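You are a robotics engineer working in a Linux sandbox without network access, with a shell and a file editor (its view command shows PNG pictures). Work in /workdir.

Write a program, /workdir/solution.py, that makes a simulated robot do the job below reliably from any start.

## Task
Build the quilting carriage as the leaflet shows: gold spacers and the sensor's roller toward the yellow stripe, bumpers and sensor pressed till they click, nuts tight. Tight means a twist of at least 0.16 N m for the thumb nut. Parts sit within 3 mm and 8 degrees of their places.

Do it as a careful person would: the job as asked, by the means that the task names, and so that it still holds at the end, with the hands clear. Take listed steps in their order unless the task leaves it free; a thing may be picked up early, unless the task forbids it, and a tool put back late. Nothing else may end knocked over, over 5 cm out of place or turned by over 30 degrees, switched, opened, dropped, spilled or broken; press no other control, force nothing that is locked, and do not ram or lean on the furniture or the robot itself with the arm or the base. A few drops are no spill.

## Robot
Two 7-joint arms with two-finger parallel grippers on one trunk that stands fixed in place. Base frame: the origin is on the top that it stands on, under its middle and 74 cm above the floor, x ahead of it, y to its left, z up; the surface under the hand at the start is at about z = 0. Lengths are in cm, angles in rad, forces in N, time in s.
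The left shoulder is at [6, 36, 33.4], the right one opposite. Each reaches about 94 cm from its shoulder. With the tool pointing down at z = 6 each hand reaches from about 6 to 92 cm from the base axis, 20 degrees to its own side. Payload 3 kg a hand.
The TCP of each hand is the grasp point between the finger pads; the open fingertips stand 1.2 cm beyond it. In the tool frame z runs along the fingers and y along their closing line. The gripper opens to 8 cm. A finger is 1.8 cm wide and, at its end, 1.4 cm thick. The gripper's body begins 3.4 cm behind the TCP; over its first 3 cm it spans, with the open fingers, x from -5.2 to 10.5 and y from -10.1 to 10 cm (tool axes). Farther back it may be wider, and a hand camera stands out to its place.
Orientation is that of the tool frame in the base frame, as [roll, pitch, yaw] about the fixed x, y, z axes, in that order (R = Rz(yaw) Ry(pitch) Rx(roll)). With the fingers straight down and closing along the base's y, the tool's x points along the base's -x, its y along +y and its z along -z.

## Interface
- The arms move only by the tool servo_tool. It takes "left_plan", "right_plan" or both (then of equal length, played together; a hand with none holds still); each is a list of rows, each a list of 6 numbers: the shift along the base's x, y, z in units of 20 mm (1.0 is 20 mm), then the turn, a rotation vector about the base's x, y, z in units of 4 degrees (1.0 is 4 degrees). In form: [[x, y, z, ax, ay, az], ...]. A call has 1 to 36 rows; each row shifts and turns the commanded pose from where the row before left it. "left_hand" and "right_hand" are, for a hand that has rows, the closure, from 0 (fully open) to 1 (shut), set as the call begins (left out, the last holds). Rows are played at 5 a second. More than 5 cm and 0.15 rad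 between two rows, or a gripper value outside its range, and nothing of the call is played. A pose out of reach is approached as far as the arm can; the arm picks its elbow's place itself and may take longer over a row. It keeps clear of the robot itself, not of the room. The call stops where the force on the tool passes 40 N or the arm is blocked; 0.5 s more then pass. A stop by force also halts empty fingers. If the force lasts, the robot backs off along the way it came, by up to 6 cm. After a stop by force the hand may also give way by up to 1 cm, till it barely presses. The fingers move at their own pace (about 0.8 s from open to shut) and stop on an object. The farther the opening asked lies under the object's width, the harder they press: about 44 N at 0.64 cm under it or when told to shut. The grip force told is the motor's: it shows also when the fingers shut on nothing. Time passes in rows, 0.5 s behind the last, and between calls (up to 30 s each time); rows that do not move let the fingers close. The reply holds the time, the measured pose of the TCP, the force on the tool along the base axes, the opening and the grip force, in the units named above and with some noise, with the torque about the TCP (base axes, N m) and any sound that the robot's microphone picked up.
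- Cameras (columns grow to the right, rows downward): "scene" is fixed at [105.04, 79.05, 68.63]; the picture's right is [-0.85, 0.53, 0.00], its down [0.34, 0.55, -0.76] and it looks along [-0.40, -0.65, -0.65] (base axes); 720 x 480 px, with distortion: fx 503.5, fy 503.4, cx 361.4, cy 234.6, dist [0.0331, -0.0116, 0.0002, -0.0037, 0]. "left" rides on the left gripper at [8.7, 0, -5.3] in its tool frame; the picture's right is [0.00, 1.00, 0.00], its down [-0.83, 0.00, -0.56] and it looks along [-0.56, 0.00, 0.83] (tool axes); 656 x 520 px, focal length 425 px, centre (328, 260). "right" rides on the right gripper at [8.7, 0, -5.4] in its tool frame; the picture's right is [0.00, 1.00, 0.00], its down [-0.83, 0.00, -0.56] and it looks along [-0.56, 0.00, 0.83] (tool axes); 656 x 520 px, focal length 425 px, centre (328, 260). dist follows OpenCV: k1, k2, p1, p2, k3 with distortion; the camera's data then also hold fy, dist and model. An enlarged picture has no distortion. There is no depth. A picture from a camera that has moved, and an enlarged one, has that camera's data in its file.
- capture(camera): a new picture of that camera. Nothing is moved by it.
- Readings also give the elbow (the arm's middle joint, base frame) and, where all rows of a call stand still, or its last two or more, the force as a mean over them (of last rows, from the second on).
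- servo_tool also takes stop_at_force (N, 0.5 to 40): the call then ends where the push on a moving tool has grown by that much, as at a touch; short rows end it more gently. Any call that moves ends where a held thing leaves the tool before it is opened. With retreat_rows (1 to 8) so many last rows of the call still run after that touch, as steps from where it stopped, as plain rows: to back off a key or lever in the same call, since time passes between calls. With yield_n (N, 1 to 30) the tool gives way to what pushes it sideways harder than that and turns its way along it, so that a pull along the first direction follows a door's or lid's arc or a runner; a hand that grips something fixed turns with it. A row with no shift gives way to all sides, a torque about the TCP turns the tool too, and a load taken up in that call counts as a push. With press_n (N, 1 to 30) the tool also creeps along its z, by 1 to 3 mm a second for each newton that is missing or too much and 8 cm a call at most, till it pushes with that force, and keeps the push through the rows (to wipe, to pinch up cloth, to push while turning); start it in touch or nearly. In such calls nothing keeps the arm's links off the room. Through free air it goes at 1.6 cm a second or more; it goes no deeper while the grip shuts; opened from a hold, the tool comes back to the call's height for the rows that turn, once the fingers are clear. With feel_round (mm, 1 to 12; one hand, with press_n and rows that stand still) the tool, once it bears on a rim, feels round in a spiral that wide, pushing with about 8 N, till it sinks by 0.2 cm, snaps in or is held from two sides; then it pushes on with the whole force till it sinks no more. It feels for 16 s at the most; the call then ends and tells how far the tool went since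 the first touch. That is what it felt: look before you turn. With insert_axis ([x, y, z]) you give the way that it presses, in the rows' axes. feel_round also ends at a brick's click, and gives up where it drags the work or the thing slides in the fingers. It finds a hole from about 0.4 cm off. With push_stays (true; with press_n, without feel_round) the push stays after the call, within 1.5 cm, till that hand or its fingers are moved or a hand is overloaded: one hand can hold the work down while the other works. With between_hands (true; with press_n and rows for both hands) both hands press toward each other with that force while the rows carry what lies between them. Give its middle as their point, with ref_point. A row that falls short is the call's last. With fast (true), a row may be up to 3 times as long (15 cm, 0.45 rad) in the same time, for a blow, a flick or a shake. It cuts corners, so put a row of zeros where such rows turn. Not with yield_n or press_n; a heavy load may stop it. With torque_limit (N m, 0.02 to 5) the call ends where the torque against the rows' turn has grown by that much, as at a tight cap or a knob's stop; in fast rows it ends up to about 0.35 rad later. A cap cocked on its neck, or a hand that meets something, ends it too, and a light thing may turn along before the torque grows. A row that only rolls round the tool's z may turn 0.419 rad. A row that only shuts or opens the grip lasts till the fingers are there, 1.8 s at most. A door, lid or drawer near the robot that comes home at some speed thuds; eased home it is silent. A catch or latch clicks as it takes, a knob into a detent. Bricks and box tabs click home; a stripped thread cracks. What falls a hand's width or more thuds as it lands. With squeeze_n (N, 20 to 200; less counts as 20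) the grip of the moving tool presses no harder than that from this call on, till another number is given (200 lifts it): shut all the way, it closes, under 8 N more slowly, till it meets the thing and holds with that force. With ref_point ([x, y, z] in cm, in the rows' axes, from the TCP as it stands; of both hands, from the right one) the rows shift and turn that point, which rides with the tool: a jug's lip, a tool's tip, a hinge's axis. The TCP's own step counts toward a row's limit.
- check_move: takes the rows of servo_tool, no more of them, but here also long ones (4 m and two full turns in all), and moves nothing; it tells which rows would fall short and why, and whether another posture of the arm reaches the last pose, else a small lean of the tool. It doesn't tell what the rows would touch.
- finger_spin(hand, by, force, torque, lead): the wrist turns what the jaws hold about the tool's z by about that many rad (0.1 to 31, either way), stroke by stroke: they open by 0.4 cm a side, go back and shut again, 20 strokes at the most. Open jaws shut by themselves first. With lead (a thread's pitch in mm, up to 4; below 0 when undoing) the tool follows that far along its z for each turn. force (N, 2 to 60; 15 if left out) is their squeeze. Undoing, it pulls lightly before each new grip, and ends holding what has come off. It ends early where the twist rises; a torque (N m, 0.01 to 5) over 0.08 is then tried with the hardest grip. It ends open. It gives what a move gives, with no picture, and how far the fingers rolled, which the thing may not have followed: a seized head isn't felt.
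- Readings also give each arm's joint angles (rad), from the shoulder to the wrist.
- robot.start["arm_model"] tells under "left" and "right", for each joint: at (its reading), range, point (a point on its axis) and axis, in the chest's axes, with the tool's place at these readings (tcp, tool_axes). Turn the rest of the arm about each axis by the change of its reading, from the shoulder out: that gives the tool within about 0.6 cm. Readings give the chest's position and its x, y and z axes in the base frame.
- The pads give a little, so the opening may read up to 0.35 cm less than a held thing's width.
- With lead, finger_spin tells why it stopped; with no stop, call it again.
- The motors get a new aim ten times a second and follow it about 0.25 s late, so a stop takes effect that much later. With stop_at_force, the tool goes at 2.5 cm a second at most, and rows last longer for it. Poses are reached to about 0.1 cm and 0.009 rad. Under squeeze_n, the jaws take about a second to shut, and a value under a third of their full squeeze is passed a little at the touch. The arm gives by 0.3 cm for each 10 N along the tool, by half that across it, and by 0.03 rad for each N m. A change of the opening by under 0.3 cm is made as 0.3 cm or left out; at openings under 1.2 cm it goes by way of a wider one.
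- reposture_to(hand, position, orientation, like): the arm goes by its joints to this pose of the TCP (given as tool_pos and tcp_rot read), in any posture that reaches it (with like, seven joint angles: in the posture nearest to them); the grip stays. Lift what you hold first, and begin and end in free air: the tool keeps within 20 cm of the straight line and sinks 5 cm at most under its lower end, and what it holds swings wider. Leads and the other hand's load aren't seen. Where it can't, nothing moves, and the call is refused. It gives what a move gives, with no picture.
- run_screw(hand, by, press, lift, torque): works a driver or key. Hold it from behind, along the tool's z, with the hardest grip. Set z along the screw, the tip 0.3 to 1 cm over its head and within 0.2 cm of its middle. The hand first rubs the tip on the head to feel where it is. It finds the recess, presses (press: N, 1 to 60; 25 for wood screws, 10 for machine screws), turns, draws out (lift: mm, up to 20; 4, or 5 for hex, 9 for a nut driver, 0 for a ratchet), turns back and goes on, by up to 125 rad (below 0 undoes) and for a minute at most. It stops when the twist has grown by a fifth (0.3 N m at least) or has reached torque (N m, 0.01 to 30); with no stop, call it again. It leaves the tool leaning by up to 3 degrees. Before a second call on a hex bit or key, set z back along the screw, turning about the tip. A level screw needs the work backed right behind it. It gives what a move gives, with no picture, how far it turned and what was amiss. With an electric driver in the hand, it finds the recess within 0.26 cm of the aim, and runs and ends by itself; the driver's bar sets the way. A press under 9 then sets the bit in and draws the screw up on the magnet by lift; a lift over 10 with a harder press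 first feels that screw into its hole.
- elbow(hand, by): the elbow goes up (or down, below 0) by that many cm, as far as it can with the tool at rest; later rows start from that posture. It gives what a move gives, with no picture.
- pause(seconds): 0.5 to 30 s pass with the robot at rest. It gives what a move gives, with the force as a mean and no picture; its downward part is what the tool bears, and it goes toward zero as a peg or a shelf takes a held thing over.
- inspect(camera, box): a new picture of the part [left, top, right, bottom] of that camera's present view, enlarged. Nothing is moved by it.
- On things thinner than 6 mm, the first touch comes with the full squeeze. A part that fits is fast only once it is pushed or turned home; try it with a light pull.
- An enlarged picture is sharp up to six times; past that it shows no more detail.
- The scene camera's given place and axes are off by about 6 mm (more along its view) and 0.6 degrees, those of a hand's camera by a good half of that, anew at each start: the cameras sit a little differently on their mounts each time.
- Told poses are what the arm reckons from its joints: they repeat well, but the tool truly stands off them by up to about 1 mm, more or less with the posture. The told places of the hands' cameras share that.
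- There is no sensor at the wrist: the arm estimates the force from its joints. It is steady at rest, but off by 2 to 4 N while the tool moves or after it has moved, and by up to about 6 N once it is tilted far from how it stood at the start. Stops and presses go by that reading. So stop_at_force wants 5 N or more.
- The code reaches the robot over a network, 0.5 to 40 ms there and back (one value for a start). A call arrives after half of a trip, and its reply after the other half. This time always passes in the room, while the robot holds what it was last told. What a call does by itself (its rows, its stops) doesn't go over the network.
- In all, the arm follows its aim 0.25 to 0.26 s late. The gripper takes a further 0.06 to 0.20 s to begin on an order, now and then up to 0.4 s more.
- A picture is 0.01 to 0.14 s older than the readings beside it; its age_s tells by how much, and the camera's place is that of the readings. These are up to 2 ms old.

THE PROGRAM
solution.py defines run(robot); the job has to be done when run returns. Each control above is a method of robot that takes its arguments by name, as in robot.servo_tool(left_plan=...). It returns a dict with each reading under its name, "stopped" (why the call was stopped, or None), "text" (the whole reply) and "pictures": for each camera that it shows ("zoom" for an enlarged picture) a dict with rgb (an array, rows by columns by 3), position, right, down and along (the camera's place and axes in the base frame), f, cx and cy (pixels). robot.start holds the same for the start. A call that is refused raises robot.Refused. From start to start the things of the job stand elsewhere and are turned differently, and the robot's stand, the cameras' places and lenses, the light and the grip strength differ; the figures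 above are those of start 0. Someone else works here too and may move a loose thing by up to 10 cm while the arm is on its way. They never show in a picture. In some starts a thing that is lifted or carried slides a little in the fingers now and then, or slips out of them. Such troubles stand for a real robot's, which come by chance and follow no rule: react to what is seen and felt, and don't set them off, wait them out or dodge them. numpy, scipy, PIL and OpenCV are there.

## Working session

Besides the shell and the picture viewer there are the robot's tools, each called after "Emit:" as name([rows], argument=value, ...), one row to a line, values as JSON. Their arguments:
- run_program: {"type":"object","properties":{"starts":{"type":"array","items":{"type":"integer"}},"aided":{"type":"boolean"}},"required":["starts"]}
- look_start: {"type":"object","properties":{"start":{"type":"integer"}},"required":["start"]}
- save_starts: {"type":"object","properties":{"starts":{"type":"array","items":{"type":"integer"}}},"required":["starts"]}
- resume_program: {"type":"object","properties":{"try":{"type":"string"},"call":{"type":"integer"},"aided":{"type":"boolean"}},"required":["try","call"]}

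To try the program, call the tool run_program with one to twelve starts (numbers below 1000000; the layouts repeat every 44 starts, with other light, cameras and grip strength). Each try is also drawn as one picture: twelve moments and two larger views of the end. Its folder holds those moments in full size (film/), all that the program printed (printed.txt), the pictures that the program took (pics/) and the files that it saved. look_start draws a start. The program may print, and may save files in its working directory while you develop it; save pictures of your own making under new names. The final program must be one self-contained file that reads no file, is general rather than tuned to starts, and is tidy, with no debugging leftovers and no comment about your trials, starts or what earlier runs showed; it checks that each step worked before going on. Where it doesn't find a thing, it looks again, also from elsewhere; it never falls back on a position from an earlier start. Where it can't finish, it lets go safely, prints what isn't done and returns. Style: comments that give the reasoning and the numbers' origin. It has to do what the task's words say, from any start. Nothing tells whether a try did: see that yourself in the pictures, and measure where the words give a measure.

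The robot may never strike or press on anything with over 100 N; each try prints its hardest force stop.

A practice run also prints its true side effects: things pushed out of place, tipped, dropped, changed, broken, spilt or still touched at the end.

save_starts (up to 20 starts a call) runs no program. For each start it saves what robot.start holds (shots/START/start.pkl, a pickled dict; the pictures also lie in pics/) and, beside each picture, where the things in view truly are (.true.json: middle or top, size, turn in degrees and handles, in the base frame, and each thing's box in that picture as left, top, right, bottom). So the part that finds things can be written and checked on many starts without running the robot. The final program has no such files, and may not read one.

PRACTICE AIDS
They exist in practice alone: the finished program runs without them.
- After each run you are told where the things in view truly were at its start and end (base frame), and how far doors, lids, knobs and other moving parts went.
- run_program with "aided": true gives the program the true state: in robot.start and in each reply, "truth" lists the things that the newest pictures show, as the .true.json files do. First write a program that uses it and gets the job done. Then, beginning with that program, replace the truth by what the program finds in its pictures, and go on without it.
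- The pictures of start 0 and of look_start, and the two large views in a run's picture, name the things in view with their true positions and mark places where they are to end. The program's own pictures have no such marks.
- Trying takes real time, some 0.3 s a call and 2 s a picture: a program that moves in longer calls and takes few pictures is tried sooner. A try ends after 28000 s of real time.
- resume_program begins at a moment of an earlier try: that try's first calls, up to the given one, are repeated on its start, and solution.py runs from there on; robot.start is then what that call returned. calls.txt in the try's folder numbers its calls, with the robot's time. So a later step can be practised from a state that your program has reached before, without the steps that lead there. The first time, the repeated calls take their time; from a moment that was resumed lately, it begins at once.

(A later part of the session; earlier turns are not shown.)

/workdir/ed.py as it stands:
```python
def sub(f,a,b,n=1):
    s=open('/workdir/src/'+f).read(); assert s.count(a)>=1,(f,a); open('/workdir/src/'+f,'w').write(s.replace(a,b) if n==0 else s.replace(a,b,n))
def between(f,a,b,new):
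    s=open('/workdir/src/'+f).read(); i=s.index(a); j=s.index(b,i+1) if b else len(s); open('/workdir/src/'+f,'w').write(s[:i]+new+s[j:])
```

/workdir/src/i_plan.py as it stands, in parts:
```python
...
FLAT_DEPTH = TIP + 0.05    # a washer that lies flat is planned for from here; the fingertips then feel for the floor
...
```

View /workdir/pics/m.png

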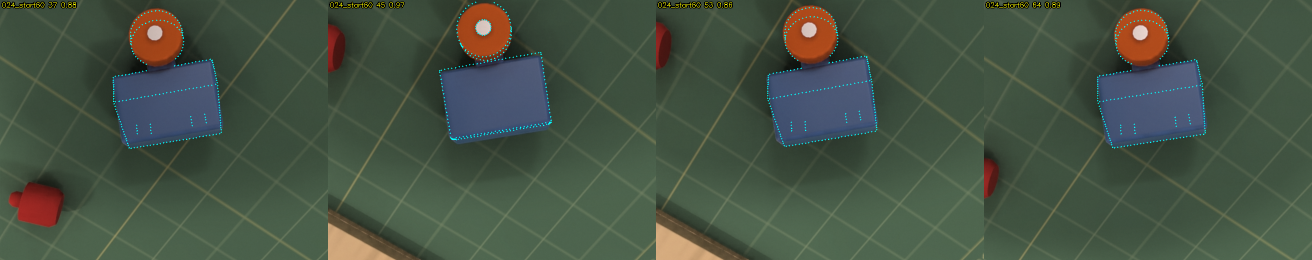

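Emit:
run_program(starts=[33,34,35,36,37,38,39,40,43,85], aided=true)

```text
start 33: the program ran to its end; ended at 2163 s after 1227 calls; force stops 0; side effects: none; picture: runs/030_start33/film.png
truly, at the start (base frame, cm): carriage plate middle [57.9, 16.5, 2.5], turned 88.0 degrees; hexagonal spacer middle [49.1, -6.5, 1.4], turned -57.0 degrees; steel washer middle [64.4, 34.5, 2.2], turned 90.0 degrees; grooved wheel middle [51.0, -21.0, 1.6], turned 90.0 degrees; hexagonal spacer middle [41.0, 12.6, 0.6], turned 127.0 degrees; grooved wheel middle [42.8, -30.7, 0.8], turned 145.0 degrees; steel washer middle [58.8, 34.5, 2.2], turned 90.0 degrees; round spacer middle [51.5, 0.2, 0.6], turned -37.0 degrees; steel washer middle [53.2, 34.5, 2.2], turned 90.0 degrees; grooved wheel middle [73.0, -4.1, 0.8], turned 113.0 degrees; round spacer middle [50.9, -30.9, 0.6], turned -43.0 degrees; grooved wheel middle [37.9, -19.8, 0.8], turned -70.0 degrees; steel washer middle [47.6, 34.5, 2.2], turned 90.0 degrees; thumb nut middle [42.7, 43.0, 0.8], turned 99.0 degrees; stitch sensor middle [50.9, 47.3, 2.2], turned 90.0 degrees; thumb nut middle [58.8, 40.3, 2.0], turned 90.0 degrees
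truly, at the end (base frame, cm): carriage plate middle [57.3, 16.7, 2.5], turned 87.0 degrees; steel washer middle [63.1, 23.9, 4.0], turned 105.0 degrees; grooved wheel middle [62.5, 9.0, 3.0], turned 89.0 degrees; grooved wheel middle [51.5, 9.5, 3.0], turned 144.0 degrees; steel washer middle [52.2, 24.4, 4.0], turned 79.0 degrees; steel washer middle [62.5, 9.0, 4.0], turned 89.0 degrees; grooved wheel middle [63.1, 23.9, 3.0], turned 112.0 degrees; grooved wheel middle [52.2, 24.4, 3.0], turned -71.0 degrees; steel washer middle [51.5, 9.5, 4.0], turned -36.0 degrees; thumb nut middle [52.2, 24.4, 5.0], turned 119.0 degrees; stitch sensor middle [58.4, 16.6, 2.0], turned 87.0 degrees; thumb nut middle [63.2, 23.9, 5.0], turned -149.0 degrees; thumb nut middle [62.5, 8.9, 5.0], turned -60.0 degrees; rubber bumper middle [56.8, 5.1, 1.6], turned 164.0 degrees; thumb nut middle [51.5, 9.4, 5.0], turned -104.0 degrees; rubber bumper middle [57.9, 28.3, 1.6], turned 149.0 degrees
trouble: a bumper's stem missed the holder's hole
trouble: INJECTED drop
trouble: INJECTED drop
trouble: INJECTED drop
trouble: INJECTED drop
trouble: INJECTED drop
trouble: INJECTED drop
trouble: a thumb nut has come off its stud
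trouble: a thumb nut did not go onto its stud
trouble: INJECTED drop
trouble: a thumb nut has come off its stud
trouble: INJECTED drop
trouble: INJECTED drop

start 34: the program ran to its end; ended at 2668 s after 1554 calls; force stops 1, the hardest at 40 N; side effects: none; picture: runs/030_start34/film.png
truly, at the start (base frame, cm): carriage plate middle [56.7, 15.2, 2.5], turned 89.0 degrees; hexagonal spacer middle [70.1, -0.7, 0.6], turned -104.0 degrees; steel washer middle [64.4, 34.5, 2.2], turned 90.0 degrees; grooved wheel middle [51.0, -21.0, 1.6], turned 90.0 degrees; hexagonal spacer middle [73.6, -18.7, 0.6], turned 166.0 degrees; grooved wheel middle [43.3, -16.4, 1.3], turned -167.0 degrees; steel washer middle [58.8, 34.5, 2.2], turned 90.0 degrees; round spacer middle [73.6, 12.3, 0.6], turned -60.0 degrees; steel washer middle [53.2, 34.5, 2.2], turned 90.0 degrees; grooved wheel middle [36.8, -26.5, 0.8], turned 5.0 degrees; round spacer middle [59.7, -21.0, 1.4], turned 69.0 degrees; grooved wheel middle [52.9, -3.6, 1.6], turned -87.0 degrees; steel washer middle [47.6, 34.5, 2.2], turned 90.0 degrees; thumb nut middle [47.2, 40.9, 2.0], turned 11.0 degrees; stitch sensor middle [50.9, 47.3, 2.2], turned 90.0 degrees; thumb nut middle [58.8, 40.3, 2.0], turned 90.0 degrees
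truly, at the end (base frame, cm): carriage plate middle [55.9, 15.6, 2.5], turned 89.0 degrees; steel washer middle [61.3, 8.0, 4.0], turned 67.0 degrees; grooved wheel middle [50.6, 23.1, 3.0], turned 88.0 degrees; grooved wheel middle [61.3, 8.0, 3.0], turned -165.0 degrees; steel washer middle [61.6, 23.0, 4.0], turned 95.0 degrees; steel washer middle [50.6, 23.1, 4.0], turned 35.0 degrees; grooved wheel middle [50.3, 8.2, 3.0], turned 5.0 degrees; grooved wheel middle [61.6, 23.0, 3.0], turned -55.0 degrees; steel washer middle [50.3, 8.2, 4.0], turned 115.0 degrees; thumb nut middle [50.6, 23.2, 5.0], turned 48.0 degrees; stitch sensor middle [57.0, 15.6, 2.0], turned 89.0 degrees; thumb nut middle [61.6, 23.0, 5.0], turned -164.0 degrees; thumb nut middle [61.3, 8.0, 5.0], turned -49.0 degrees; rubber bumper middle [55.8, 4.0, 1.6], turned 121.0 degrees; thumb nut middle [50.3, 8.2, 5.0], turned -25.0 degrees; rubber bumper middle [56.1, 27.2, 1.6], turned 169.0 degrees
trouble: a part slipped out of the fingers
trouble: INJECTED drop
trouble: INJECTED drop
trouble: INJECTED drop
trouble: the washer at (5.5, -7.5) on the plate does not sit right
trouble: INJECTED drop
trouble: INJECTED drop
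trouble: INJECTED drop
trouble: a thumb nut did not go onto its stud
trouble: INJECTED drop
trouble: INJECTED drop
trouble: a thumb nut has come off its stud
trouble: INJECTED drop
trouble: a thumb nut has come off its stud

start 35: the program crashed; ended at 3863 s after 1302 calls; force stops 0; side effects: none; picture: runs/030_start35/film.png
truly, at the start (base frame, cm): carriage plate middle [56.8, 15.6, 2.5], turned 97.0 degrees; hexagonal spacer middle [48.4, -6.1, 1.4], turned 105.0 degrees; steel washer middle [64.4, 34.5, 2.2], turned 90.0 degrees; grooved wheel middle [52.3, -20.0, 1.6], turned 91.0 degrees; hexagonal spacer middle [58.8, -20.9, 1.4], turned -153.0 degrees; grooved wheel middle [37.8, -20.8, 0.8], turned -157.0 degrees; steel washer middle [58.8, 34.5, 2.2], turned 90.0 degrees; round spacer middle [71.7, 16.7, 0.6], turned -19.0 degrees; steel washer middle [53.2, 34.5, 2.2], turned 90.0 degrees; grooved wheel middle [63.2, -32.5, 0.8], turned -50.0 degrees; round spacer middle [52.9, -30.4, 0.6], turned -111.0 degrees; grooved wheel middle [61.3, -6.0, 1.6], turned -168.0 degrees; steel washer middle [47.6, 34.5, 2.2], turned 90.0 degrees; thumb nut middle [52.2, 54.6, 0.8], turned 135.0 degrees; stitch sensor middle [50.9, 47.3, 2.2], turned 90.0 degrees; thumb nut middle [58.8, 40.3, 2.0], turned 90.0 degrees
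truly, at the end (base frame, cm): carriage plate middle [56.4, 15.5, 2.5], turned 98.0 degrees; steel washer middle [62.9, 8.9, 4.0], turned 91.0 degrees; grooved wheel middle [62.9, 8.9, 3.0], turned 92.0 degrees; grooved wheel middle [49.9, 22.3, 3.0], turned -7.0 degrees; steel washer middle [60.8, 23.7, 4.0], turned 88.0 degrees; steel washer middle [51.9, 7.4, 4.0], turned 90.0 degrees; grooved wheel middle [51.9, 7.4, 3.0], turned -51.0 degrees; grooved wheel middle [60.9, 23.7, 3.0], turned -167.0 degrees; thumb nut middle [26.7, 44.2, 1.3], turned 2.0 degrees; stitch sensor middle [57.5, 15.7, 2.0], turned 99.0 degrees; thumb nut middle [60.8, 23.7, 5.0], turned -104.0 degrees; thumb nut middle [49.9, 22.2, 4.9], turned -59.0 degrees; rubber bumper middle [54.8, 27.0, 1.6], turned 136.0 degrees; thumb nut middle [62.9, 8.9, 5.0], turned -90.0 degrees; rubber bumper middle [58.0, 4.1, 1.6], turned 120.0 degrees; yellow t-shirt middle [17.8, 72.2, -0.1], its own corners (two of the hem, then the upper outer ends) [[41.0, 55.9, 0.2], [41.0, 89.2, 0.2], [6.6, 90.4, -8.7], [6.4, 47.3, 0.3]], the middle of its top edge [-2.4, 72.5, 0.2], 100% lying open
trouble: INJECTED drop
trouble: INJECTED drop
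trouble: INJECTED drop
trouble: INJECTED drop
trouble: INJECTED drop
trouble: INJECTED drop
trouble: INJECTED drop
trouble: a thumb nut has come off its stud
trouble: a thumb nut does not get tight
trouble: a thumb nut does not get tight
trouble: a thumb nut does not get tight
trouble: a thumb nut does not get tight
trouble: a thumb nut does not get tight
trouble: a thumb nut does not get tight
trouble: INJECTED drop
trouble: a thumb nut has come off its stud
Traceback (most recent call last):
  File "solution.py", line 2311, in run
    if not job.insist(lambda: job.fit(slot), 8):
           ~~~~~~~~~~^^^^^^^^^^^^^^^^^^^^^^^^^^
  File "solution.py", line 2227, in insist
    step()
    ~~~~^^
  File "solution.py", line 2311, in <lambda>
    if not job.insist(lambda: job.fit(slot), 8):
                              ~~~~~~~^^^^^^
  File "solution.py", line 2240, in fit
    self.fetch(slot)
    ~~~~~~~~~~^^^^^^
  File "solution.py", line 2047, in fetch
    landing = self.take(part, slot)
  File "solution.py", line 1866, in take
    grip, landing = self.get_over(part, slot)
                    ~~~~~~~~~~~~~^^^^^^^^^^^^
  File "solution.py", line 1853, in get_over
    for grip, landing in plans(self.world, part, slot, self.arms):
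                         ~~~~~^^^^^^^^^^^^^^^^^^^^^^^^^^^^^^^^^^^
  File "solution.py", line 1606, in plans
    yield from relaying_plans(world, part, arms, None, rough=True)
  File "solution.py", line 1569, in relaying_plans
    for grip in grips(world, part, arms, (-25, 0, 20, 40) if rough else LEANS, rough):
                ~~~~~^^^^^^^^^^^^^^^^^^^^^^^^^^^^^^^^^^^^^^^^^^^^^^^^^^^^^^^^^^^^^^^^
  File "solution.py", line 1420, in grips
    for depth in sorted({DEPTHS[kind], 0.75, 0.88, DEEPEST}) + [FLAT_DEPTH] * (by_tips and lean == 0):
                                                               ~~~~~~~~~~~~~^~~~~~~~~~~~~~~~~~~~~~~~~
TypeError: can't multiply sequence by non-int of type 'numpy.bool'

start 36: the program ran to its end; ended at 2442 s after 1423 calls; force stops 0; side effects: none; picture: runs/030_start36/film.png
truly, at the start (base frame, cm): carriage plate middle [56.1, 14.9, 2.5], turned 92.0 degrees; hexagonal spacer middle [68.9, 2.3, 0.6], turned 143.0 degrees; steel washer middle [64.4, 34.5, 2.2], turned 90.0 degrees; grooved wheel middle [51.0, -21.0, 1.6], turned 90.0 degrees; hexagonal spacer middle [46.4, -6.9, 1.4], turned -60.0 degrees; grooved wheel middle [71.5, -12.6, 0.8], turned -24.0 degrees; steel washer middle [58.8, 34.5, 2.2], turned 90.0 degrees; round spacer middle [42.1, 12.6, 0.6], turned 63.0 degrees; steel washer middle [53.2, 34.5, 2.2], turned 90.0 degrees; grooved wheel middle [54.0, -5.2, 1.6], turned 77.0 degrees; round spacer middle [71.1, 21.8, 0.6], turned 50.0 degrees; grooved wheel middle [65.0, -32.0, 0.8], turned -28.0 degrees; steel washer middle [47.6, 34.5, 2.2], turned 90.0 degrees; thumb nut middle [42.7, 45.6, 0.8], turned -27.0 degrees; stitch sensor middle [50.9, 47.3, 2.2], turned 90.0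 degrees; thumb nut middle [58.8, 40.3, 2.0], turned 90.0 degrees
truly, at the end (base frame, cm): carriage plate middle [55.1, 14.9, 2.5], turned 91.0 degrees; steel washer middle [60.7, 7.4, 4.0], turned -147.0 degrees; grooved wheel middle [49.5, 22.3, 3.0], turned -31.0 degrees; grooved wheel middle [60.7, 7.4, 3.0], turned -27.0 degrees; steel washer middle [60.5, 22.4, 4.0], turned 83.0 degrees; steel washer middle [49.7, 7.3, 4.0], turned 92.0 degrees; grooved wheel middle [60.5, 22.4, 3.0], turned 77.0 degrees; grooved wheel middle [49.7, 7.3, 3.0], turned -28.0 degrees; steel washer middle [49.5, 22.3, 4.0], turned -25.0 degrees; thumb nut middle [49.7, 7.3, 5.0], turned -51.0 degrees; stitch sensor middle [56.2, 14.9, 2.0], turned 91.0 degrees; thumb nut middle [60.7, 7.4, 5.0], turned 74.0 degrees; thumb nut middle [49.5, 22.3, 5.0], turned 51.0 degrees; rubber bumper middle [55.2, 3.3, 1.6], turned 132.0 degrees; thumb nut middle [60.5, 22.4, 5.0], turned 121.0 degrees; rubber bumper middle [55.0, 26.5, 1.6], turned 136.0 degrees
trouble: INJECTED drop
trouble: INJECTED drop
trouble: INJECTED drop
trouble: the washer at (5.5, -7.5) on the plate does not sit right
trouble: INJECTED drop
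trouble: the washer at (-5.5, 7.5) on the plate does not sit right
trouble: INJECTED drop
trouble: INJECTED drop
trouble: a thumb nut has come off its stud
trouble: INJECTED drop
trouble: INJECTED drop
trouble: INJECTED drop
trouble: a thumb nut did not go onto its stud

start 37: the program ran to its end; ended at 2372 s after 1404 calls; force stops 0; side effects: none; picture: runs/030_start37/film.png
truly, at the start (base frame, cm): carriage plate middle [55.5, 14.2, 2.5], turned 93.0 degrees; hexagonal spacer middle [67.1, -28.8, 0.6], turned -125.0 degrees; steel washer middle [64.4, 34.5, 2.2], turned 90.0 degrees; grooved wheel middle [51.0, -21.0, 1.6], turned 90.0 degrees; hexagonal spacer middle [53.6, -31.1, 0.6], turned -15.0 degrees; grooved wheel middle [72.0, 1.4, 0.8], turned -4.0 degrees; steel washer middle [58.8, 34.5, 2.2], turned 90.0 degrees; round spacer middle [41.8, -15.1, 0.6], turned 44.0 degrees; steel washer middle [53.2, 34.5, 2.2], turned 90.0 degrees; grooved wheel middle [69.2, -20.1, 1.3], turned 149.0 degrees; round spacer middle [43.8, 3.8, 0.6], turned -85.0 degrees; grooved wheel middle [33.9, -24.5, 0.8], turned -89.0 degrees; steel washer middle [47.6, 34.5, 2.2], turned 90.0 degrees; thumb nut middle [70.3, 25.1, 0.8], turned 153.0 degrees; stitch sensor middle [50.9, 47.3, 2.2], turned 90.0 degrees; thumb nut middle [58.8, 40.3, 2.0], turned 90.0 degrees
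truly, at the end (base frame, cm): carriage plate middle [54.7, 14.4, 2.5], turned 92.0 degrees; steel washer middle [40.9, 13.2, 0.2], turned -5.0 degrees; grooved wheel middle [49.0, 21.7, 3.0], turned 91.0 degrees; grooved wheel middle [59.9, 22.1, 3.0], turned 3.0 degrees; steel washer middle [59.9, 22.1, 4.0], turned 7.0 degrees; steel washer middle [60.5, 7.2, 4.0], turned 91.0 degrees; grooved wheel middle [60.5, 7.2, 3.0], turned 151.0 degrees; grooved wheel middle [49.5, 6.7, 3.0], turned -90.0 degrees; steel washer middle [49.0, 21.7, 4.0], turned 61.0 degrees; thumb nut middle [59.9, 22.1, 5.0], turned 134.0 degrees; stitch sensor middle [55.8, 14.5, 2.0], turned 92.0 degrees; thumb nut middle [60.5, 7.1, 5.0], turned -46.0 degrees; thumb nut middle [49.0, 21.7, 5.0], turned 44.0 degrees; rubber bumper middle [55.2, 2.8, 1.6], turned 119.0 degrees; thumb nut middle [49.5, 6.7, 5.0], turned -35.0 degrees; rubber bumper middle [54.3, 26.0, 1.6], turned 119.0 degrees
trouble: INJECTED drop
trouble: INJECTED drop
trouble: INJECTED drop
trouble: INJECTED drop
trouble: INJECTED drop
trouble: the fingers cannot get at a washer
trouble: INJECTED drop
trouble: the washer at (-5.5, 7.5) on the plate does not sit right
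trouble: the fingers cannot get at a washer
trouble: the fingers cannot get at a washer
trouble: the fingers cannot get at a washer
trouble: the fingers cannot get at a washer
trouble: the fingers cannot get at a washer
trouble: the fingers cannot get at a washer
trouble: the fingers cannot get at a washer
trouble: the fingers cannot get at a washer
trouble: INJECTED drop
trouble: INJECTED drop
trouble: a thumb nut has come off its stud
trouble: INJECTED drop
trouble: a thumb nut has come off its stud
trouble: INJECTED drop

start 38: the program ran to its end; ended at 3178 s after 1838 calls; force stops 0; side effects: none; picture: runs/030_start38/film.png
truly, at the start (base frame, cm): carriage plate middle [55.5, 13.5, 2.5], turned 89.0 degrees; hexagonal spacer middle [71.7, 11.4, 0.6], turned -108.0 degrees; steel washer middle [64.4, 34.5, 2.2], turned 90.0 degrees; grooved wheel middle [51.0, -21.0, 1.6], turned 90.0 degrees; hexagonal spacer middle [74.8, 18.4, 0.6], turned 81.0 degrees; grooved wheel middle [51.7, -30.2, 0.8], turned 15.0 degrees; steel washer middle [58.8, 34.5, 2.2], turned 90.0 degrees; round spacer middle [42.1, 7.9, 0.6], turned 160.0 degrees; steel washer middle [53.2, 34.5, 2.2], turned 90.0 degrees; grooved wheel middle [48.1, -13.3, 1.6], turned 100.0 degrees; round spacer middle [70.4, -1.6, 0.6], turned 129.0 degrees; grooved wheel middle [72.2, -8.2, 0.8], turned 79.0 degrees; steel washer middle [47.6, 34.5, 2.2], turned 90.0 degrees; thumb nut middle [43.1, 41.5, 0.8], turned 26.0 degrees; stitch sensor middle [50.9, 47.3, 2.2], turned 90.0 degrees; thumb nut middle [58.8, 40.3, 2.0], turned 90.0 degrees
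truly, at the end (base frame, cm): carriage plate middle [54.7, 13.8, 2.5], turned 89.0 degrees; steel washer middle [60.4, 21.2, 4.0], turned 90.0 degrees; grooved wheel middle [49.4, 21.5, 3.0], turned -168.0 degrees; grooved wheel middle [49.1, 6.5, 3.0], turned 8.0 degrees; steel washer middle [47.1, 10.5, 2.0], turned 10.0 degrees; steel washer middle [60.0, 6.2, 4.0], turned 90.0 degrees; grooved wheel middle [60.0, 6.2, 3.0], turned 98.0 degrees; grooved wheel middle [60.4, 21.2, 3.0], turned 95.0 degrees; steel washer middle [49.4, 21.5, 4.0], turned -93.0 degrees; thumb nut middle [49.4, 21.4, 5.0], turned 28.0 degrees; stitch sensor middle [55.8, 13.8, 2.0], turned 88.0 degrees; thumb nut middle [60.4, 21.2, 5.0], turned 76.0 degrees; thumb nut middle [60.0, 6.2, 5.0], turned -178.0 degrees; rubber bumper middle [55.0, 25.4, 1.6], turned 137.0 degrees; thumb nut middle [49.0, 6.4, 5.0], turned -1.0 degrees; rubber bumper middle [54.4, 2.2, 1.6], turned 131.0 degrees
trouble: INJECTED drop
trouble: a part slipped out of the fingers
trouble: INJECTED drop
trouble: a washer has been moved
trouble: INJECTED drop
trouble: INJECTED drop
trouble: the washer at (-5.5, 7.5) on the plate does not sit right
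trouble: a washer has been moved
trouble: a washer has been moved
trouble: a washer has been moved
trouble: a washer has been moved
trouble: a washer has been moved
trouble: a washer has been moved
trouble: a washer has been moved
trouble: a washer has been moved
trouble: INJECTED drop
trouble: INJECTED drop
trouble: a thumb nut has come off its stud
trouble: INJECTED drop
trouble: INJECTED drop
trouble: a thumb nut has come off its stud

start 39: the program ran to its end; ended at 2703 s after 1594 calls; force stops 0; side effects: none; picture: runs/030_start39/film.png
truly, at the start (base frame, cm): carriage plate middle [57.2, 15.5, 2.5], turned 94.0 degrees; hexagonal spacer middle [70.7, -24.7, 0.6], turned 23.0 degrees; steel washer middle [64.4, 34.5, 2.2], turned 90.0 degrees; grooved wheel middle [50.5, -20.4, 1.6], turned 90.0 degrees; hexagonal spacer middle [69.3, 19.5, 0.6], turned -77.0 degrees; grooved wheel middle [71.6, -8.2, 0.8], turned -74.0 degrees; steel washer middle [58.8, 34.5, 2.2], turned 90.0 degrees; round spacer middle [59.2, -12.7, 1.4], turned 30.0 degrees; steel washer middle [53.2, 34.5, 2.2], turned 90.0 degrees; grooved wheel middle [49.0, -12.0, 1.6], turned 31.0 degrees; round spacer middle [42.3, 17.8, 0.6], turned -36.0 degrees; grooved wheel middle [72.2, 6.8, 0.8], turned -21.0 degrees; steel washer middle [47.6, 34.5, 2.2], turned 90.0 degrees; thumb nut middle [44.0, 25.1, 0.8], turned -27.0 degrees; stitch sensor middle [50.9, 47.3, 2.2], turned 90.0 degrees; thumb nut middle [58.8, 40.3, 2.0], turned 90.0 degrees
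truly, at the end (base frame, cm): carriage plate middle [56.4, 15.6, 2.5], turned 93.0 degrees; steel washer middle [62.2, 8.4, 4.0], turned 113.0 degrees; grooved wheel middle [51.3, 7.9, 3.0], turned -164.0 degrees; grooved wheel middle [62.3, 8.4, 3.0], turned -44.0 degrees; steel washer middle [61.5, 23.3, 4.0], turned 89.0 degrees; steel washer middle [51.3, 7.9, 4.0], turned 80.0 degrees; grooved wheel middle [50.6, 22.8, 3.0], turned 29.0 degrees; grooved wheel middle [61.5, 23.4, 3.0], turned -22.0 degrees; thumb nut middle [62.3, 8.4, 5.0], turned 125.0 degrees; stitch sensor middle [57.5, 15.6, 2.0], turned 93.0 degrees; thumb nut middle [61.5, 23.3, 5.0], turned 74.0 degrees; thumb nut middle [50.5, 22.8, 5.0], turned -150.0 degrees; rubber bumper middle [55.8, 27.2, 1.6], turned -174.0 degrees; thumb nut middle [51.3, 7.8, 5.0], turned -120.0 degrees; rubber bumper middle [57.0, 4.0, 1.6], turned 104.0 degrees; nut rack board middle [56.0, 41.5, 1.2], turned 90.0 degrees
trouble: a bumper has been moved
trouble: a part slipped out of the fingers
trouble: a part slipped out of the fingers
trouble: INJECTED drop
trouble: the wheel at (5.5, -7.5) on the plate does not sit right
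trouble: INJECTED drop
trouble: the wheel at (-5.5, -7.5) on the plate does not sit right
trouble: INJECTED drop
trouble: INJECTED drop
trouble: the washer at (5.5, -7.5) on the plate does not sit right
trouble: INJECTED drop
trouble: the washer at (-5.5, 7.5) on the plate does not sit right
trouble: a washer has been moved
trouble: a washer has been moved
trouble: INJECTED drop
trouble: the washer at (-5.5, -7.5) on the plate does not sit right
trouble: a washer has been moved
trouble: INJECTED drop
trouble: INJECTED drop
trouble: INJECTED drop
trouble: INJECTED drop

start 40: the program ran to its end; ended at 2432 s after 1450 calls; force stops 0; side effects: none; picture: runs/030_start40/film.png
truly, at the start (base frame, cm): carriage plate middle [55.2, 15.6, 2.5], turned 91.0 degrees; hexagonal spacer middle [46.4, -31.6, 0.6], turned 156.0 degrees; steel washer middle [64.4, 34.5, 2.2], turned 90.0 degrees; grooved wheel middle [50.7, -20.1, 1.6], turned 89.0 degrees; hexagonal spacer middle [70.3, 19.3, 0.6], turned 2.0 degrees; grooved wheel middle [36.0, -16.5, 0.8], turned 131.0 degrees; steel washer middle [58.8, 34.5, 2.2], turned 90.0 degrees; round spacer middle [63.2, -10.4, 1.4], turned -170.0 degrees; steel washer middle [53.2, 34.5, 2.2], turned 90.0 degrees; grooved wheel middle [50.2, -12.8, 1.6], turned 144.0 degrees; round spacer middle [72.0, -16.7, 0.6], turned 88.0 degrees; grooved wheel middle [70.2, 3.2, 0.8], turned 116.0 degrees; steel washer middle [47.6, 34.5, 2.2], turned 90.0 degrees; thumb nut middle [69.4, 40.3, 0.8], turned -142.0 degrees; stitch sensor middle [50.9, 47.3, 2.2], turned 90.0 degrees; thumb nut middle [58.8, 40.3, 2.0], turned 90.0 degrees
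truly, at the end (base frame, cm): carriage plate middle [54.3, 15.8, 2.5], turned 91.0 degrees; steel washer middle [59.6, 23.4, 4.0], turned 87.0 degrees; grooved wheel middle [49.0, 8.1, 3.0], turned 93.0 degrees; grooved wheel middle [48.6, 23.1, 3.0], turned 131.0 degrees; steel washer middle [60.0, 8.4, 4.0], turned 92.0 degrees; steel washer middle [49.0, 8.1, 4.0], turned 93.0 degrees; grooved wheel middle [60.0, 8.4, 3.0], turned 147.0 degrees; grooved wheel middle [59.6, 23.4, 3.0], turned 117.0 degrees; steel washer middle [48.7, 23.1, 4.0], turned 47.0 degrees; thumb nut middle [49.0, 8.1, 5.0], turned 28.0 degrees; stitch sensor middle [55.4, 15.8, 2.0], turned 91.0 degrees; thumb nut middle [59.6, 23.4, 5.0], turned 120.0 degrees; thumb nut middle [60.0, 8.4, 5.0], turned -64.0 degrees; rubber bumper middle [54.5, 4.2, 1.6], turned 149.0 degrees; thumb nut middle [48.6, 23.1, 5.0], turned 164.0 degrees; rubber bumper middle [54.0, 27.4, 1.6], turned 110.0 degrees
trouble: a gold spacer has been moved
trouble: INJECTED drop
trouble: INJECTED drop
trouble: INJECTED drop
trouble: INJECTED drop
trouble: INJECTED drop
trouble: the washer at (-5.5, 7.5) on the plate does not sit right
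trouble: INJECTED drop
trouble: INJECTED drop
trouble: INJECTED drop
trouble: INJECTED drop
trouble: INJECTED drop

start 43: the program ran to its end; ended at 1570 s after 1158 calls; force stops 0; side effects: none; picture: runs/030_start43/film.png
truly, at the start (base frame, cm): carriage plate middle [56.0, 14.6, 2.5], turned 98.0 degrees; hexagonal spacer middle [70.8, 9.8, 0.6], turned -89.0 degrees; steel washer middle [64.4, 34.5, 2.2], turned 90.0 degrees; grooved wheel middle [51.0, -21.0, 1.6], turned 90.0 degrees; hexagonal spacer middle [40.8, -1.5, 0.6], turned 66.0 degrees; grooved wheel middle [40.4, -28.6, 0.8], turned -96.0 degrees; steel washer middle [58.8, 34.5, 2.2], turned 90.0 degrees; round spacer middle [47.0, -32.6, 0.6], turned 98.0 degrees; steel washer middle [53.2, 34.5, 2.2], turned 90.0 degrees; grooved wheel middle [71.9, -4.6, 0.8], turned 133.0 degrees; round spacer middle [50.4, -8.0, 1.4], turned -93.0 degrees; grooved wheel middle [68.5, -19.4, 1.4], turned -2.0 degrees; steel washer middle [47.6, 34.5, 2.2], turned 90.0 degrees; thumb nut middle [41.1, 51.1, 0.8], turned 46.0 degrees; stitch sensor middle [50.9, 47.3, 2.2], turned 90.0 degrees; thumb nut middle [58.8, 40.3, 2.0], turned 90.0 degrees
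truly, at the end (base frame, cm): carriage plate middle [55.9, 14.6, 2.5], turned 98.0 degrees; steel washer middle [64.4, 34.5, 2.2], turned 90.0 degrees; grooved wheel middle [62.4, 8.0, 3.0], turned 91.0 degrees; grooved wheel middle [49.4, 21.3, 3.0], turned -96.0 degrees; steel washer middle [58.8, 34.5, 2.2], turned 90.0 degrees; round spacer middle [51.6, 6.5, 1.6], turned 98.0 degrees; steel washer middle [53.2, 34.5, 2.2], turned 90.0 degrees; grooved wheel middle [60.3, 22.9, 3.0], turned 131.0 degrees; grooved wheel middle [61.5, 19.2, 3.3], turned 3.0 degrees; steel washer middle [47.6, 34.5, 2.2], turned 90.0 degrees; thumb nut middle [41.1, 51.1, 0.8], turned 46.0 degrees; stitch sensor middle [57.0, 14.8, 2.0], turned 98.0 degrees; thumb nut middle [58.8, 40.3, 2.0], turned 90.0 degrees; thumb nut middle [53.2, 40.3, 2.0], turned 90.0 degrees; rubber bumper middle [54.3, 26.1, 1.6], turned 109.0 degrees; thumb nut middle [63.5, 39.6, 2.0], turned -128.0 degrees
trouble: a gold spacer has been moved
trouble: INJECTED drop
trouble: no hand camera gets a view of the place
trouble: no wheel is to be seen
trouble: no wheel is to be seen
trouble: no wheel is to be seen
trouble: no wheel is to be seen
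trouble: no wheel is to be seen
trouble: no wheel is to be seen
trouble: no wheel is to be seen

start 85: the program crashed; ended at 1890 s after 1261 calls; force stops 0; side effects: none; picture: runs/030_start85/film.png
truly, at the start (base frame, cm): carriage plate middle [56.0, 14.0, 2.5], turned 90.0 degrees; hexagonal spacer middle [45.8, -9.1, 1.4], turned -82.0 degrees; steel washer middle [64.4, 34.5, 2.2], turned 90.0 degrees; grooved wheel middle [50.9, -19.6, 1.6], turned 86.0 degrees; hexagonal spacer middle [50.8, -4.6, 1.4], turned -100.0 degrees; grooved wheel middle [73.6, 15.7, 0.8], turned -100.0 degrees; steel washer middle [58.8, 34.5, 2.2], turned 90.0 degrees; round spacer middle [42.0, -27.5, 0.6], turned 21.0 degrees; steel washer middle [53.2, 34.5, 2.2], turned 90.0 degrees; grooved wheel middle [56.5, -8.9, 1.6], turned 153.0 degrees; round spacer middle [71.2, 4.3, 0.6], turned -101.0 degrees; grooved wheel middle [65.6, -29.3, 0.8], turned -19.0 degrees; steel washer middle [47.6, 34.5, 2.2], turned 90.0 degrees; thumb nut middle [43.3, 42.2, 1.1], turned -72.0 degrees; stitch sensor middle [50.9, 47.3, 2.2], turned 90.0 degrees; thumb nut middle [58.8, 40.3, 2.0], turned 90.0 degrees
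truly, at the end (base frame, cm): carriage plate middle [55.7, 14.1, 2.5], turned 90.0 degrees; steel washer middle [61.2, 6.6, 4.0], turned 83.0 degrees; grooved wheel middle [50.2, 6.5, 3.0], turned 102.0 degrees; grooved wheel middle [61.2, 21.5, 3.0], turned -96.0 degrees; steel washer middle [61.3, 21.5, 4.0], turned 91.0 degrees; steel washer middle [50.2, 21.5, 4.0], turned 129.0 degrees; grooved wheel middle [61.2, 6.6, 3.0], turned 153.0 degrees; grooved wheel middle [50.3, 21.5, 3.0], turned -21.0 degrees; steel washer middle [50.3, 6.5, 4.0], turned 22.0 degrees; thumb nut middle [43.4, 42.2, 1.1], turned -70.0 degrees; stitch sensor middle [56.8, 14.1, 2.0], turned 90.0 degrees; thumb nut middle [61.2, 21.6, 5.0], turned 93.0 degrees; thumb nut middle [61.2, 6.6, 5.0], turned -45.0 degrees; rubber bumper middle [55.7, 2.5, 1.6], turned 136.0 degrees; thumb nut middle [63.2, 54.1, 0.8], turned -18.0 degrees; rubber bumper middle [55.7, 25.7, 1.6], turned 90.0 degrees
trouble: a part slipped out of the fingers
trouble: a part slipped out of the fingers
trouble: a part slipped out of the fingers
trouble: INJECTED drop
trouble: the washer at (5.5, 7.5) on the plate does not sit right
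trouble: INJECTED drop
trouble: the washer at (5.5, -7.5) on the plate does not sit right
trouble: INJECTED drop
trouble: the washer at (-5.5, 7.5) on the plate does not sit right
trouble: INJECTED drop
trouble: INJECTED drop
trouble: INJECTED drop
trouble: a thumb nut has come off its stud
Traceback (most recent call last):
  File "solution.py", line 2311, in run
    if not job.insist(lambda: job.fit(slot), 8):
           ~~~~~~~~~~^^^^^^^^^^^^^^^^^^^^^^^^^^
  File "solution.py", line 2227, in insist
    step()
    ~~~~^^
  File "solution.py", line 2311, in <lambda>
    if not job.insist(lambda: job.fit(slot), 8):
                              ~~~~~~~^^^^^^
  File "solution.py", line 2240, in fit
    self.fetch(slot)
    ~~~~~~~~~~^^^^^^
  File "solution.py", line 2047, in fetch
    landing = self.take(part, slot)
  File "solution.py", line 1866, in take
    grip, landing = self.get_over(part, slot)
                    ~~~~~~~~~~~~~^^^^^^^^^^^^
  File "solution.py", line 1853, in get_over
    for grip, landing in plans(self.world, part, slot, self.arms):
                         ~~~~~^^^^^^^^^^^^^^^^^^^^^^^^^^^^^^^^^^^
  File "solution.py", line 1606, in plans
    yield from relaying_plans(world, part, arms, None, rough=True)
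  File "solution.py", line 1569, in relaying_plans
    for grip in grips(world, part, arms, (-25, 0, 20, 40) if rough else LEANS, rough):
                ~~~~~^^^^^^^^^^^^^^^^^^^^^^^^^^^^^^^^^^^^^^^^^^^^^^^^^^^^^^^^^^^^^^^^
  File "solution.py", line 1420, in grips
    for depth in sorted({DEPTHS[kind], 0.75, 0.88, DEEPEST}) + [FLAT_DEPTH] * (by_tips and lean == 0):
                                                               ~~~~~~~~~~~~~^~~~~~~~~~~~~~~~~~~~~~~~~
TypeError: can't multiply sequence by non-int of type 'numpy.bool'
```

```bash
cd /workdir && python3 - <<'E'
from ed import *
sub('i_plan.py','[FLAT_DEPTH] * (by_tips and lean == 0)','([FLAT_DEPTH] if by_tips and lean == 0 else [])')
E
L() { grep -v "^   [lr] \|^    \[v\|^plate\|^leaflet\|^gap\|^grip\|^spin\|^UNWIND\|^ELBOW" runs/030_start$1/log.txt; }; echo 35; L 35 | sed -n '/===== washer at (-5.5, 7.5)/,/===== thumb/p' | cut -c1-200 | head -30; echo 85; L 85 | tail -8 | cut -c1-250
```

```text
35
===== washer at (-5.5, 7.5) on the plate 691.2 931
look washer 1.35 [47.65 34.5   2.15] 0 1
plan left [47.65 34.5   3.05] 30 0.0 3.4 0.58  None 934
look washer 1.38 [47.64 34.46  2.15] 0 1
DROP 0.93 [6.18 5.72 8.98]
TRUTH [([5.4, -7.5, 4.0], 0), ([5.4, 7.6, 4.0], 0), ([2.1, 5.0, 1.2], 0)]
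TROUBLE INJECTED drop
survey [('wash', 0.84, [58.0, 21.0]), ('wash', 0.84, [53.0, 34.0]), ('wash', 0.39, [84.0, -47.0]), ('wash', 0.34, [77.0, -45.0]), ('thum', 0.87, [53.0, 40.0]), ('thum', 0.87, [59.0, 40.0]), ('thum', 0
===== washer at (-5.5, 7.5) on the plate 767.9 1019
look washer 1.35 [58.2  20.71  1.15] 0 1
plan left [58.2  20.71  2.5 ] 30 0.0 3.4 0.23  None 1027
look washer 1.34 [58.21 20.8   1.15] 0 1
sight 0.72 [ 0.01  0.02 -0.  ]
VERIFY washer at (-5.5, 7.5) on the plate 0.87 [ 0.08  0.05 -0.  ] 0.4 0
axis 0.78 0.05
===== washer at (-5.5, -7.5) on the plate 806.2 1057
look washer 1.37 [53.25 34.44  2.15] 0 1
plan left [53.25 34.44  3.05] 45 0.0 3.4 0.58  None 1060
look washer 1.42 [53.27 34.45  2.15] 0 1
DROP 0.76 [-2.02  9.47  8.97]
TRUTH [([5.4, -7.5, 4.0], 0), ([5.4, 7.6, 4.0], 0), ([-2.1, 9.4, 1.2], 0), ([-5.4, 7.6, 4.0], 0)]
TROUBLE INJECTED drop
survey [('wash', 0.75, [54.0, 25.0]), ('wash', 0.38, [36.0, -9.0]), ('wash', 0.31, [26.0, 34.0]), ('thum', 0.91, [52.0, 55.0]), ('thum', 0.87, [66.0, 41.0]), ('thum', 0.86, [53.0, 40.0]), ('thum', 0.8
===== washer at (-5.5, -7.5) on the plate 867.5 1120
look washer 0.45 [53.45 24.61  1.15] 0 1
look washer 0.66 [53.42 24.6   1.26] 6 2
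look washer 0.84 [53.43 24.58  1.22] 3 3
plan left [53.43 24.58  2.57] -135 0.0 3.4 0.3  None 1133
look washer 1.22 [53.42 24.53  1.15] 0 1
sight 0.84 [ 0.01  0.01 -0.  ]
85
look thumb nut 1.33 [ 51.49 -12.47   1.86] 0 1
sight 0.78 [-0.04 -0.02 -0.  ]
nut touch [ 0.02  0.01 -0.13]
TIGHT 37.613
VERIFY thumb nut at (5.5, -7.5) on the plate 0.88 [-0.18 -0.22  0.  ] 0.8 0
axis 0.56 0.04
===== thumb nut at (-5.5, 7.5) on the plate 1883.5 2482
look thumb nut 1.19 [43.33 42.22  1.32] 42 1
```

```bash
cd /workdir && grep -v "^    \[v\|^plate\|^leaflet\|^gap\|^grip\|^UNWIND\|^ELBOW" runs/030_start35/log.txt | sed -n '/===== thumb nut at (-5.5, 7.5)/,$p' | grep -n "" | sed -n '1,400p' | grep -v "   [lr] " | cut -c1-190 | head -42; grep -h -A3 "^nut touch" runs/030_start3[346]/log.txt | grep -B1 -A1 "^ROUND\|^TROUBLE\|press_n" | cut -c1-420
```

```text
1:===== thumb nut at (-5.5, 7.5) on the plate 1450.7 1888
5:look thumb nut 1.26 [53.27 40.24  2.25] 0 1
6:plan left [53.27 40.24  2.85] 15 0.0 3.9 0.38  None 1898
8:look thumb nut 1.35 [53.27 40.25  2.26] 0 1
18:DROP 0.48 [-4.51  7.22  8.95]
20:TRUTH [([5.4, 7.6, 5.0], 0)]
21:TROUBLE INJECTED drop
22:===== thumb nut at (-5.5, 7.5) on the plate 1480.3 1910
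27:TROUBLE a thumb nut has come off its stud
45:survey [('thum', 0.94, [52.0, 54.0]), ('thum', 0.75, [57.0, 21.0])]
46:===== thumb nut at (-5.5, 7.5) on the plate 1544.7 1962
48:look thumb nut 1.33 [56.57 21.45  1.55] 180 1
49:plan left [56.57 21.45  2.9 ] 45 0.0 3.9 0.3 ROUGH (array([55.6 , -9.98,  2.75]), 30, 0.0, 180, None) 1972
52:look thumb nut 1.27 [56.23 21.13  2.05] 0 1
53:plan left [56.23 21.13  2.8 ] 45 0.0 3.9 0.2  None 1981
55:look thumb nut 1.28 [56.23 21.13  2.05] 0 2
63:sight 0.7 [ 0.04  0.02 -0.  ]
68:nut touch [ 0.03 -0.   -0.05]
70:ROUND ['the left tool went since the first touch: [-0.45, -0.03, -0.97]', 'stopped in row 3 (left hand): it sank and bears again, or is held from two sides; the commanded pose is now the 
72:spin 10.0 0.28 [50.07 22.31  5.89] -199 4.09 10.001 4 None 1626.1 2091
74:spin 10.0 0.28 [49.98 22.34  6.42] -232 2.5 10.001 4 None 1665.2 2234
76:spin 10.0 0.28 [50.02 22.26  6.21] -85 3.93 10.001 5 None 1714.6 2326
78:spin 10.0 0.28 [50.05 22.31  6.1 ] -119 3.93 10.001 5 None 1756.0 2387
80:spin 10.0 0.28 [49.97 22.26  5.92] -152 3.93 10.001 5 None 1797.0 2462
82:spin 10.0 0.22400000000000003 [50.06 22.3   5.95] -185 3.93 10.001 5 None 1838.1 2530
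84:spin 10.0 0.22400000000000003 [50.01 22.31  5.92] -218 3.93 10.001 4 None 1877.8 2604
86:spin 10.0 0.22400000000000003 [50.03 22.35  5.86] -72 3.93 10.001 5 None 1926.7 2711
88:TROUBLE a thumb nut does not get tight
91:===== thumb nut at (-5.5, 7.5) on the plate 1930.1 2713
96:spin 10.0 0.28 [50.05 22.32  6.25] -230 3.93 10.001 4 None 1971.5 2771
98:spin 10.0 0.22400000000000003 [50.1  22.31  5.62] -83 4.05 10.001 5 None 2021.2 2843
100:spin 10.0 0.22400000000000003 [50.03 22.33  5.8 ] -117 3.95 10.001 5 None 2062.6 2910
102:spin 10.0 0.22400000000000003 [50.03 22.27  5.75] -151 3.95 10.001 5 None 2102.8 2983
104:spin 10.0 0.22400000000000003 [50.03 22.29  5.78] -183 3.95 10.001 5 None 2144.1 3087
106:spin 10.0 0.22400000000000003 [50.06 22.23  5.82] -217 3.95 10.001 4 None 2184.8 3171
108:spin 10.0 0.22400000000000003 [50.01 22.26  5.73] -70 3.95 10.001 5 None 2233.1 3252
110:spin 10.0 0.22400000000000003 [50.08 22.33  5.8 ] -103 3.95 10.001 5 None 2274.5 3343
112:TROUBLE a thumb nut does not get tight
115:===== thumb nut at (-5.5, 7.5) on the plate 2277.9 3345
120:spin 10.0 0.28 [50.01 22.31  6.24] -231 3.95 10.001 4 None 2319.7 3400
122:spin 10.0 0.22400000000000003 [49.97 22.3   5.69] -85 4.07 10.001 5 None 2369.2 3480
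124:spin 10.0 0.22400000000000003 [50.02 22.27  5.84] -118 4.07 10.001 5 None 2410.2 3560
nut touch [-0.   -0.   -0.02]
   l 3 {'press_n': 8, 'feel_round': 4} [63.57 23.92  6.6 ] miss [-0.04  0.02  0.  ] gap 2.52 q3 -0.5 sag 1 stopped in row 3 (left hand): it sank and bears again, or is held from two  
ROUND ['the left tool went since the first touch: [-0.03, 0.02, 0.0]', 'stopped in row 3 (left hand): it sank and bears again, or is held from two sides; the commanded pose is now the measured one'] 0.035103947001502434
TROUBLE a thumb nut did not go onto its stud
--
--
nut touch [-0.1   0.04 -0.03]
   l 3 {'press_n': 8, 'feel_round': 4} [61.97 22.82  6.56] miss [-0.33  0.09 -0.01] gap 2.58 q3 0.1 sag 0 stopped in row 3 (left hand): it sank and bears again, or is held from two  
ROUND ['the left tool went since the first touch: [-0.38, 0.16, 0.01]', 'stops so far: 1, the hardest at 40 N', 'stopped in row 3 (left hand): it sank and bears again, or is held from two sides; the commanded pose is now the measured one'] 0.015148265360928725
TROUBLE a thumb nut did not go onto its stud
--
--
nut touch [0.04 0.02 0.1 ]
   l 3 {'press_n': 8, 'feel_round': 4} [50.23  7.08  6.72] miss [-0.24 -0.03 -0.11] gap 2.54 q3 0.2 sag 0 stopped in row 3 (left hand): it sank and bears again, or is held from two  
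ROUND ['the left tool went since the first touch: [-0.27, -0.04, -0.1]', 'stopped in row 3 (left hand): it sank and bears again, or is held from two sides; the commanded pose is now the measured one'] 0.049562734388872265
TROUBLE a thumb nut did not go onto its stud
--
```

```bash
cd /workdir && grep -A1 "look thumb nut 1.33 \[56.57\|look thumb nut 1.27 \[56.23\|look thumb nut 1.28 \[56.23" runs/030_start35/log.txt | grep "\[v"; grep -A1 "^look" runs/030_start38/log.txt | grep -A1 "look washer" | tail -42 | tr '\n' ' ' | sed 's/look washer/\n/g' | cut -c1-80;  grep -A1 "^look\|^top" runs/030_start43/log.txt | tail -24 | tr '\n' ' ' | sed 's/look wheel\|top /\n/g' | cut -c1-120; grep "^survey" runs/030_start43/log.txt | tail -1 | cut -c1-200
```

```text
    [v098]
    [v099]
    [v100]
-- 
 1.0 [47.77 10.39  2.1 ] 90 1     [v149] -- 
 0.94 [47.77 10.4   2.1 ] 89 2     [v150] -- 
 0.96 [30.12 -5.44  1.1 ] 89 1     [v151] -- 
 0.68 [29.24 -5.44  1.1 ] 89 2     [v152] -- 
 0.05 [29.65 -5.69  1.1 ] 90 3     [v153] -- 
 0.44 [34.84 35.5   1.1 ] 85 1     [v154] -- 
 0.67 [34.62 36.24  1.1 ] 88 2     [v155] -- 
 0.28 [33.28 35.71  1.1 ] 90 3     [v156] -- 
 1.02 [47.78 10.42  2.1 ] 90 1     [v157] -- 
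 0.91 [47.78 10.41  2.1 ] 90 2     [v158] -- 
 0.53 [48.16  9.    1.68] 32 1     [v159] -- 
 0.65 [34.93 35.6   1.1 ] 90 1     [v160] -- 
 0.67 [37.19 34.19  1.1 ] 89 2     [v161] -- 
 0.57 [37.23 34.01  1.1 ] 90 3     [v162] 
-- 
 0.54 [61.39 19.16  3.02] 36 3     [v138] -- 
 0.67 [ 80.25 -35.52   2.42] 89 1     [v139] -- 
 -0.25 [ 78.83 -36.48   2.41] 90 2     [v140] -- 
 0.45 [63.78 34.25  3.62] 88 1     [v141] -- 
 0.01 [63.97 35.33  3.6 ] 90 2     [v142] -- 
 0.66 [61.59 19.16  3.  ] 35 1     [v143] -- 
 0.59 [61.4  19.17  2.99] 35 2     [v144] -- 
 0.47 [61.45 19.62  2.96] 34 3     [v145] 
survey [('whee', 0.56, [61.0, 19.0]), ('whee', 0.38, [81.0, -36.0]), ('wash', 0.85, [59.0, 35.0]), ('wash', 0.85, [64.0, 35.0]), ('wash', 0.84, [53.0, 34.0]), ('wash', 0.82, [48.0, 34.0]), ('wash', 0.
```

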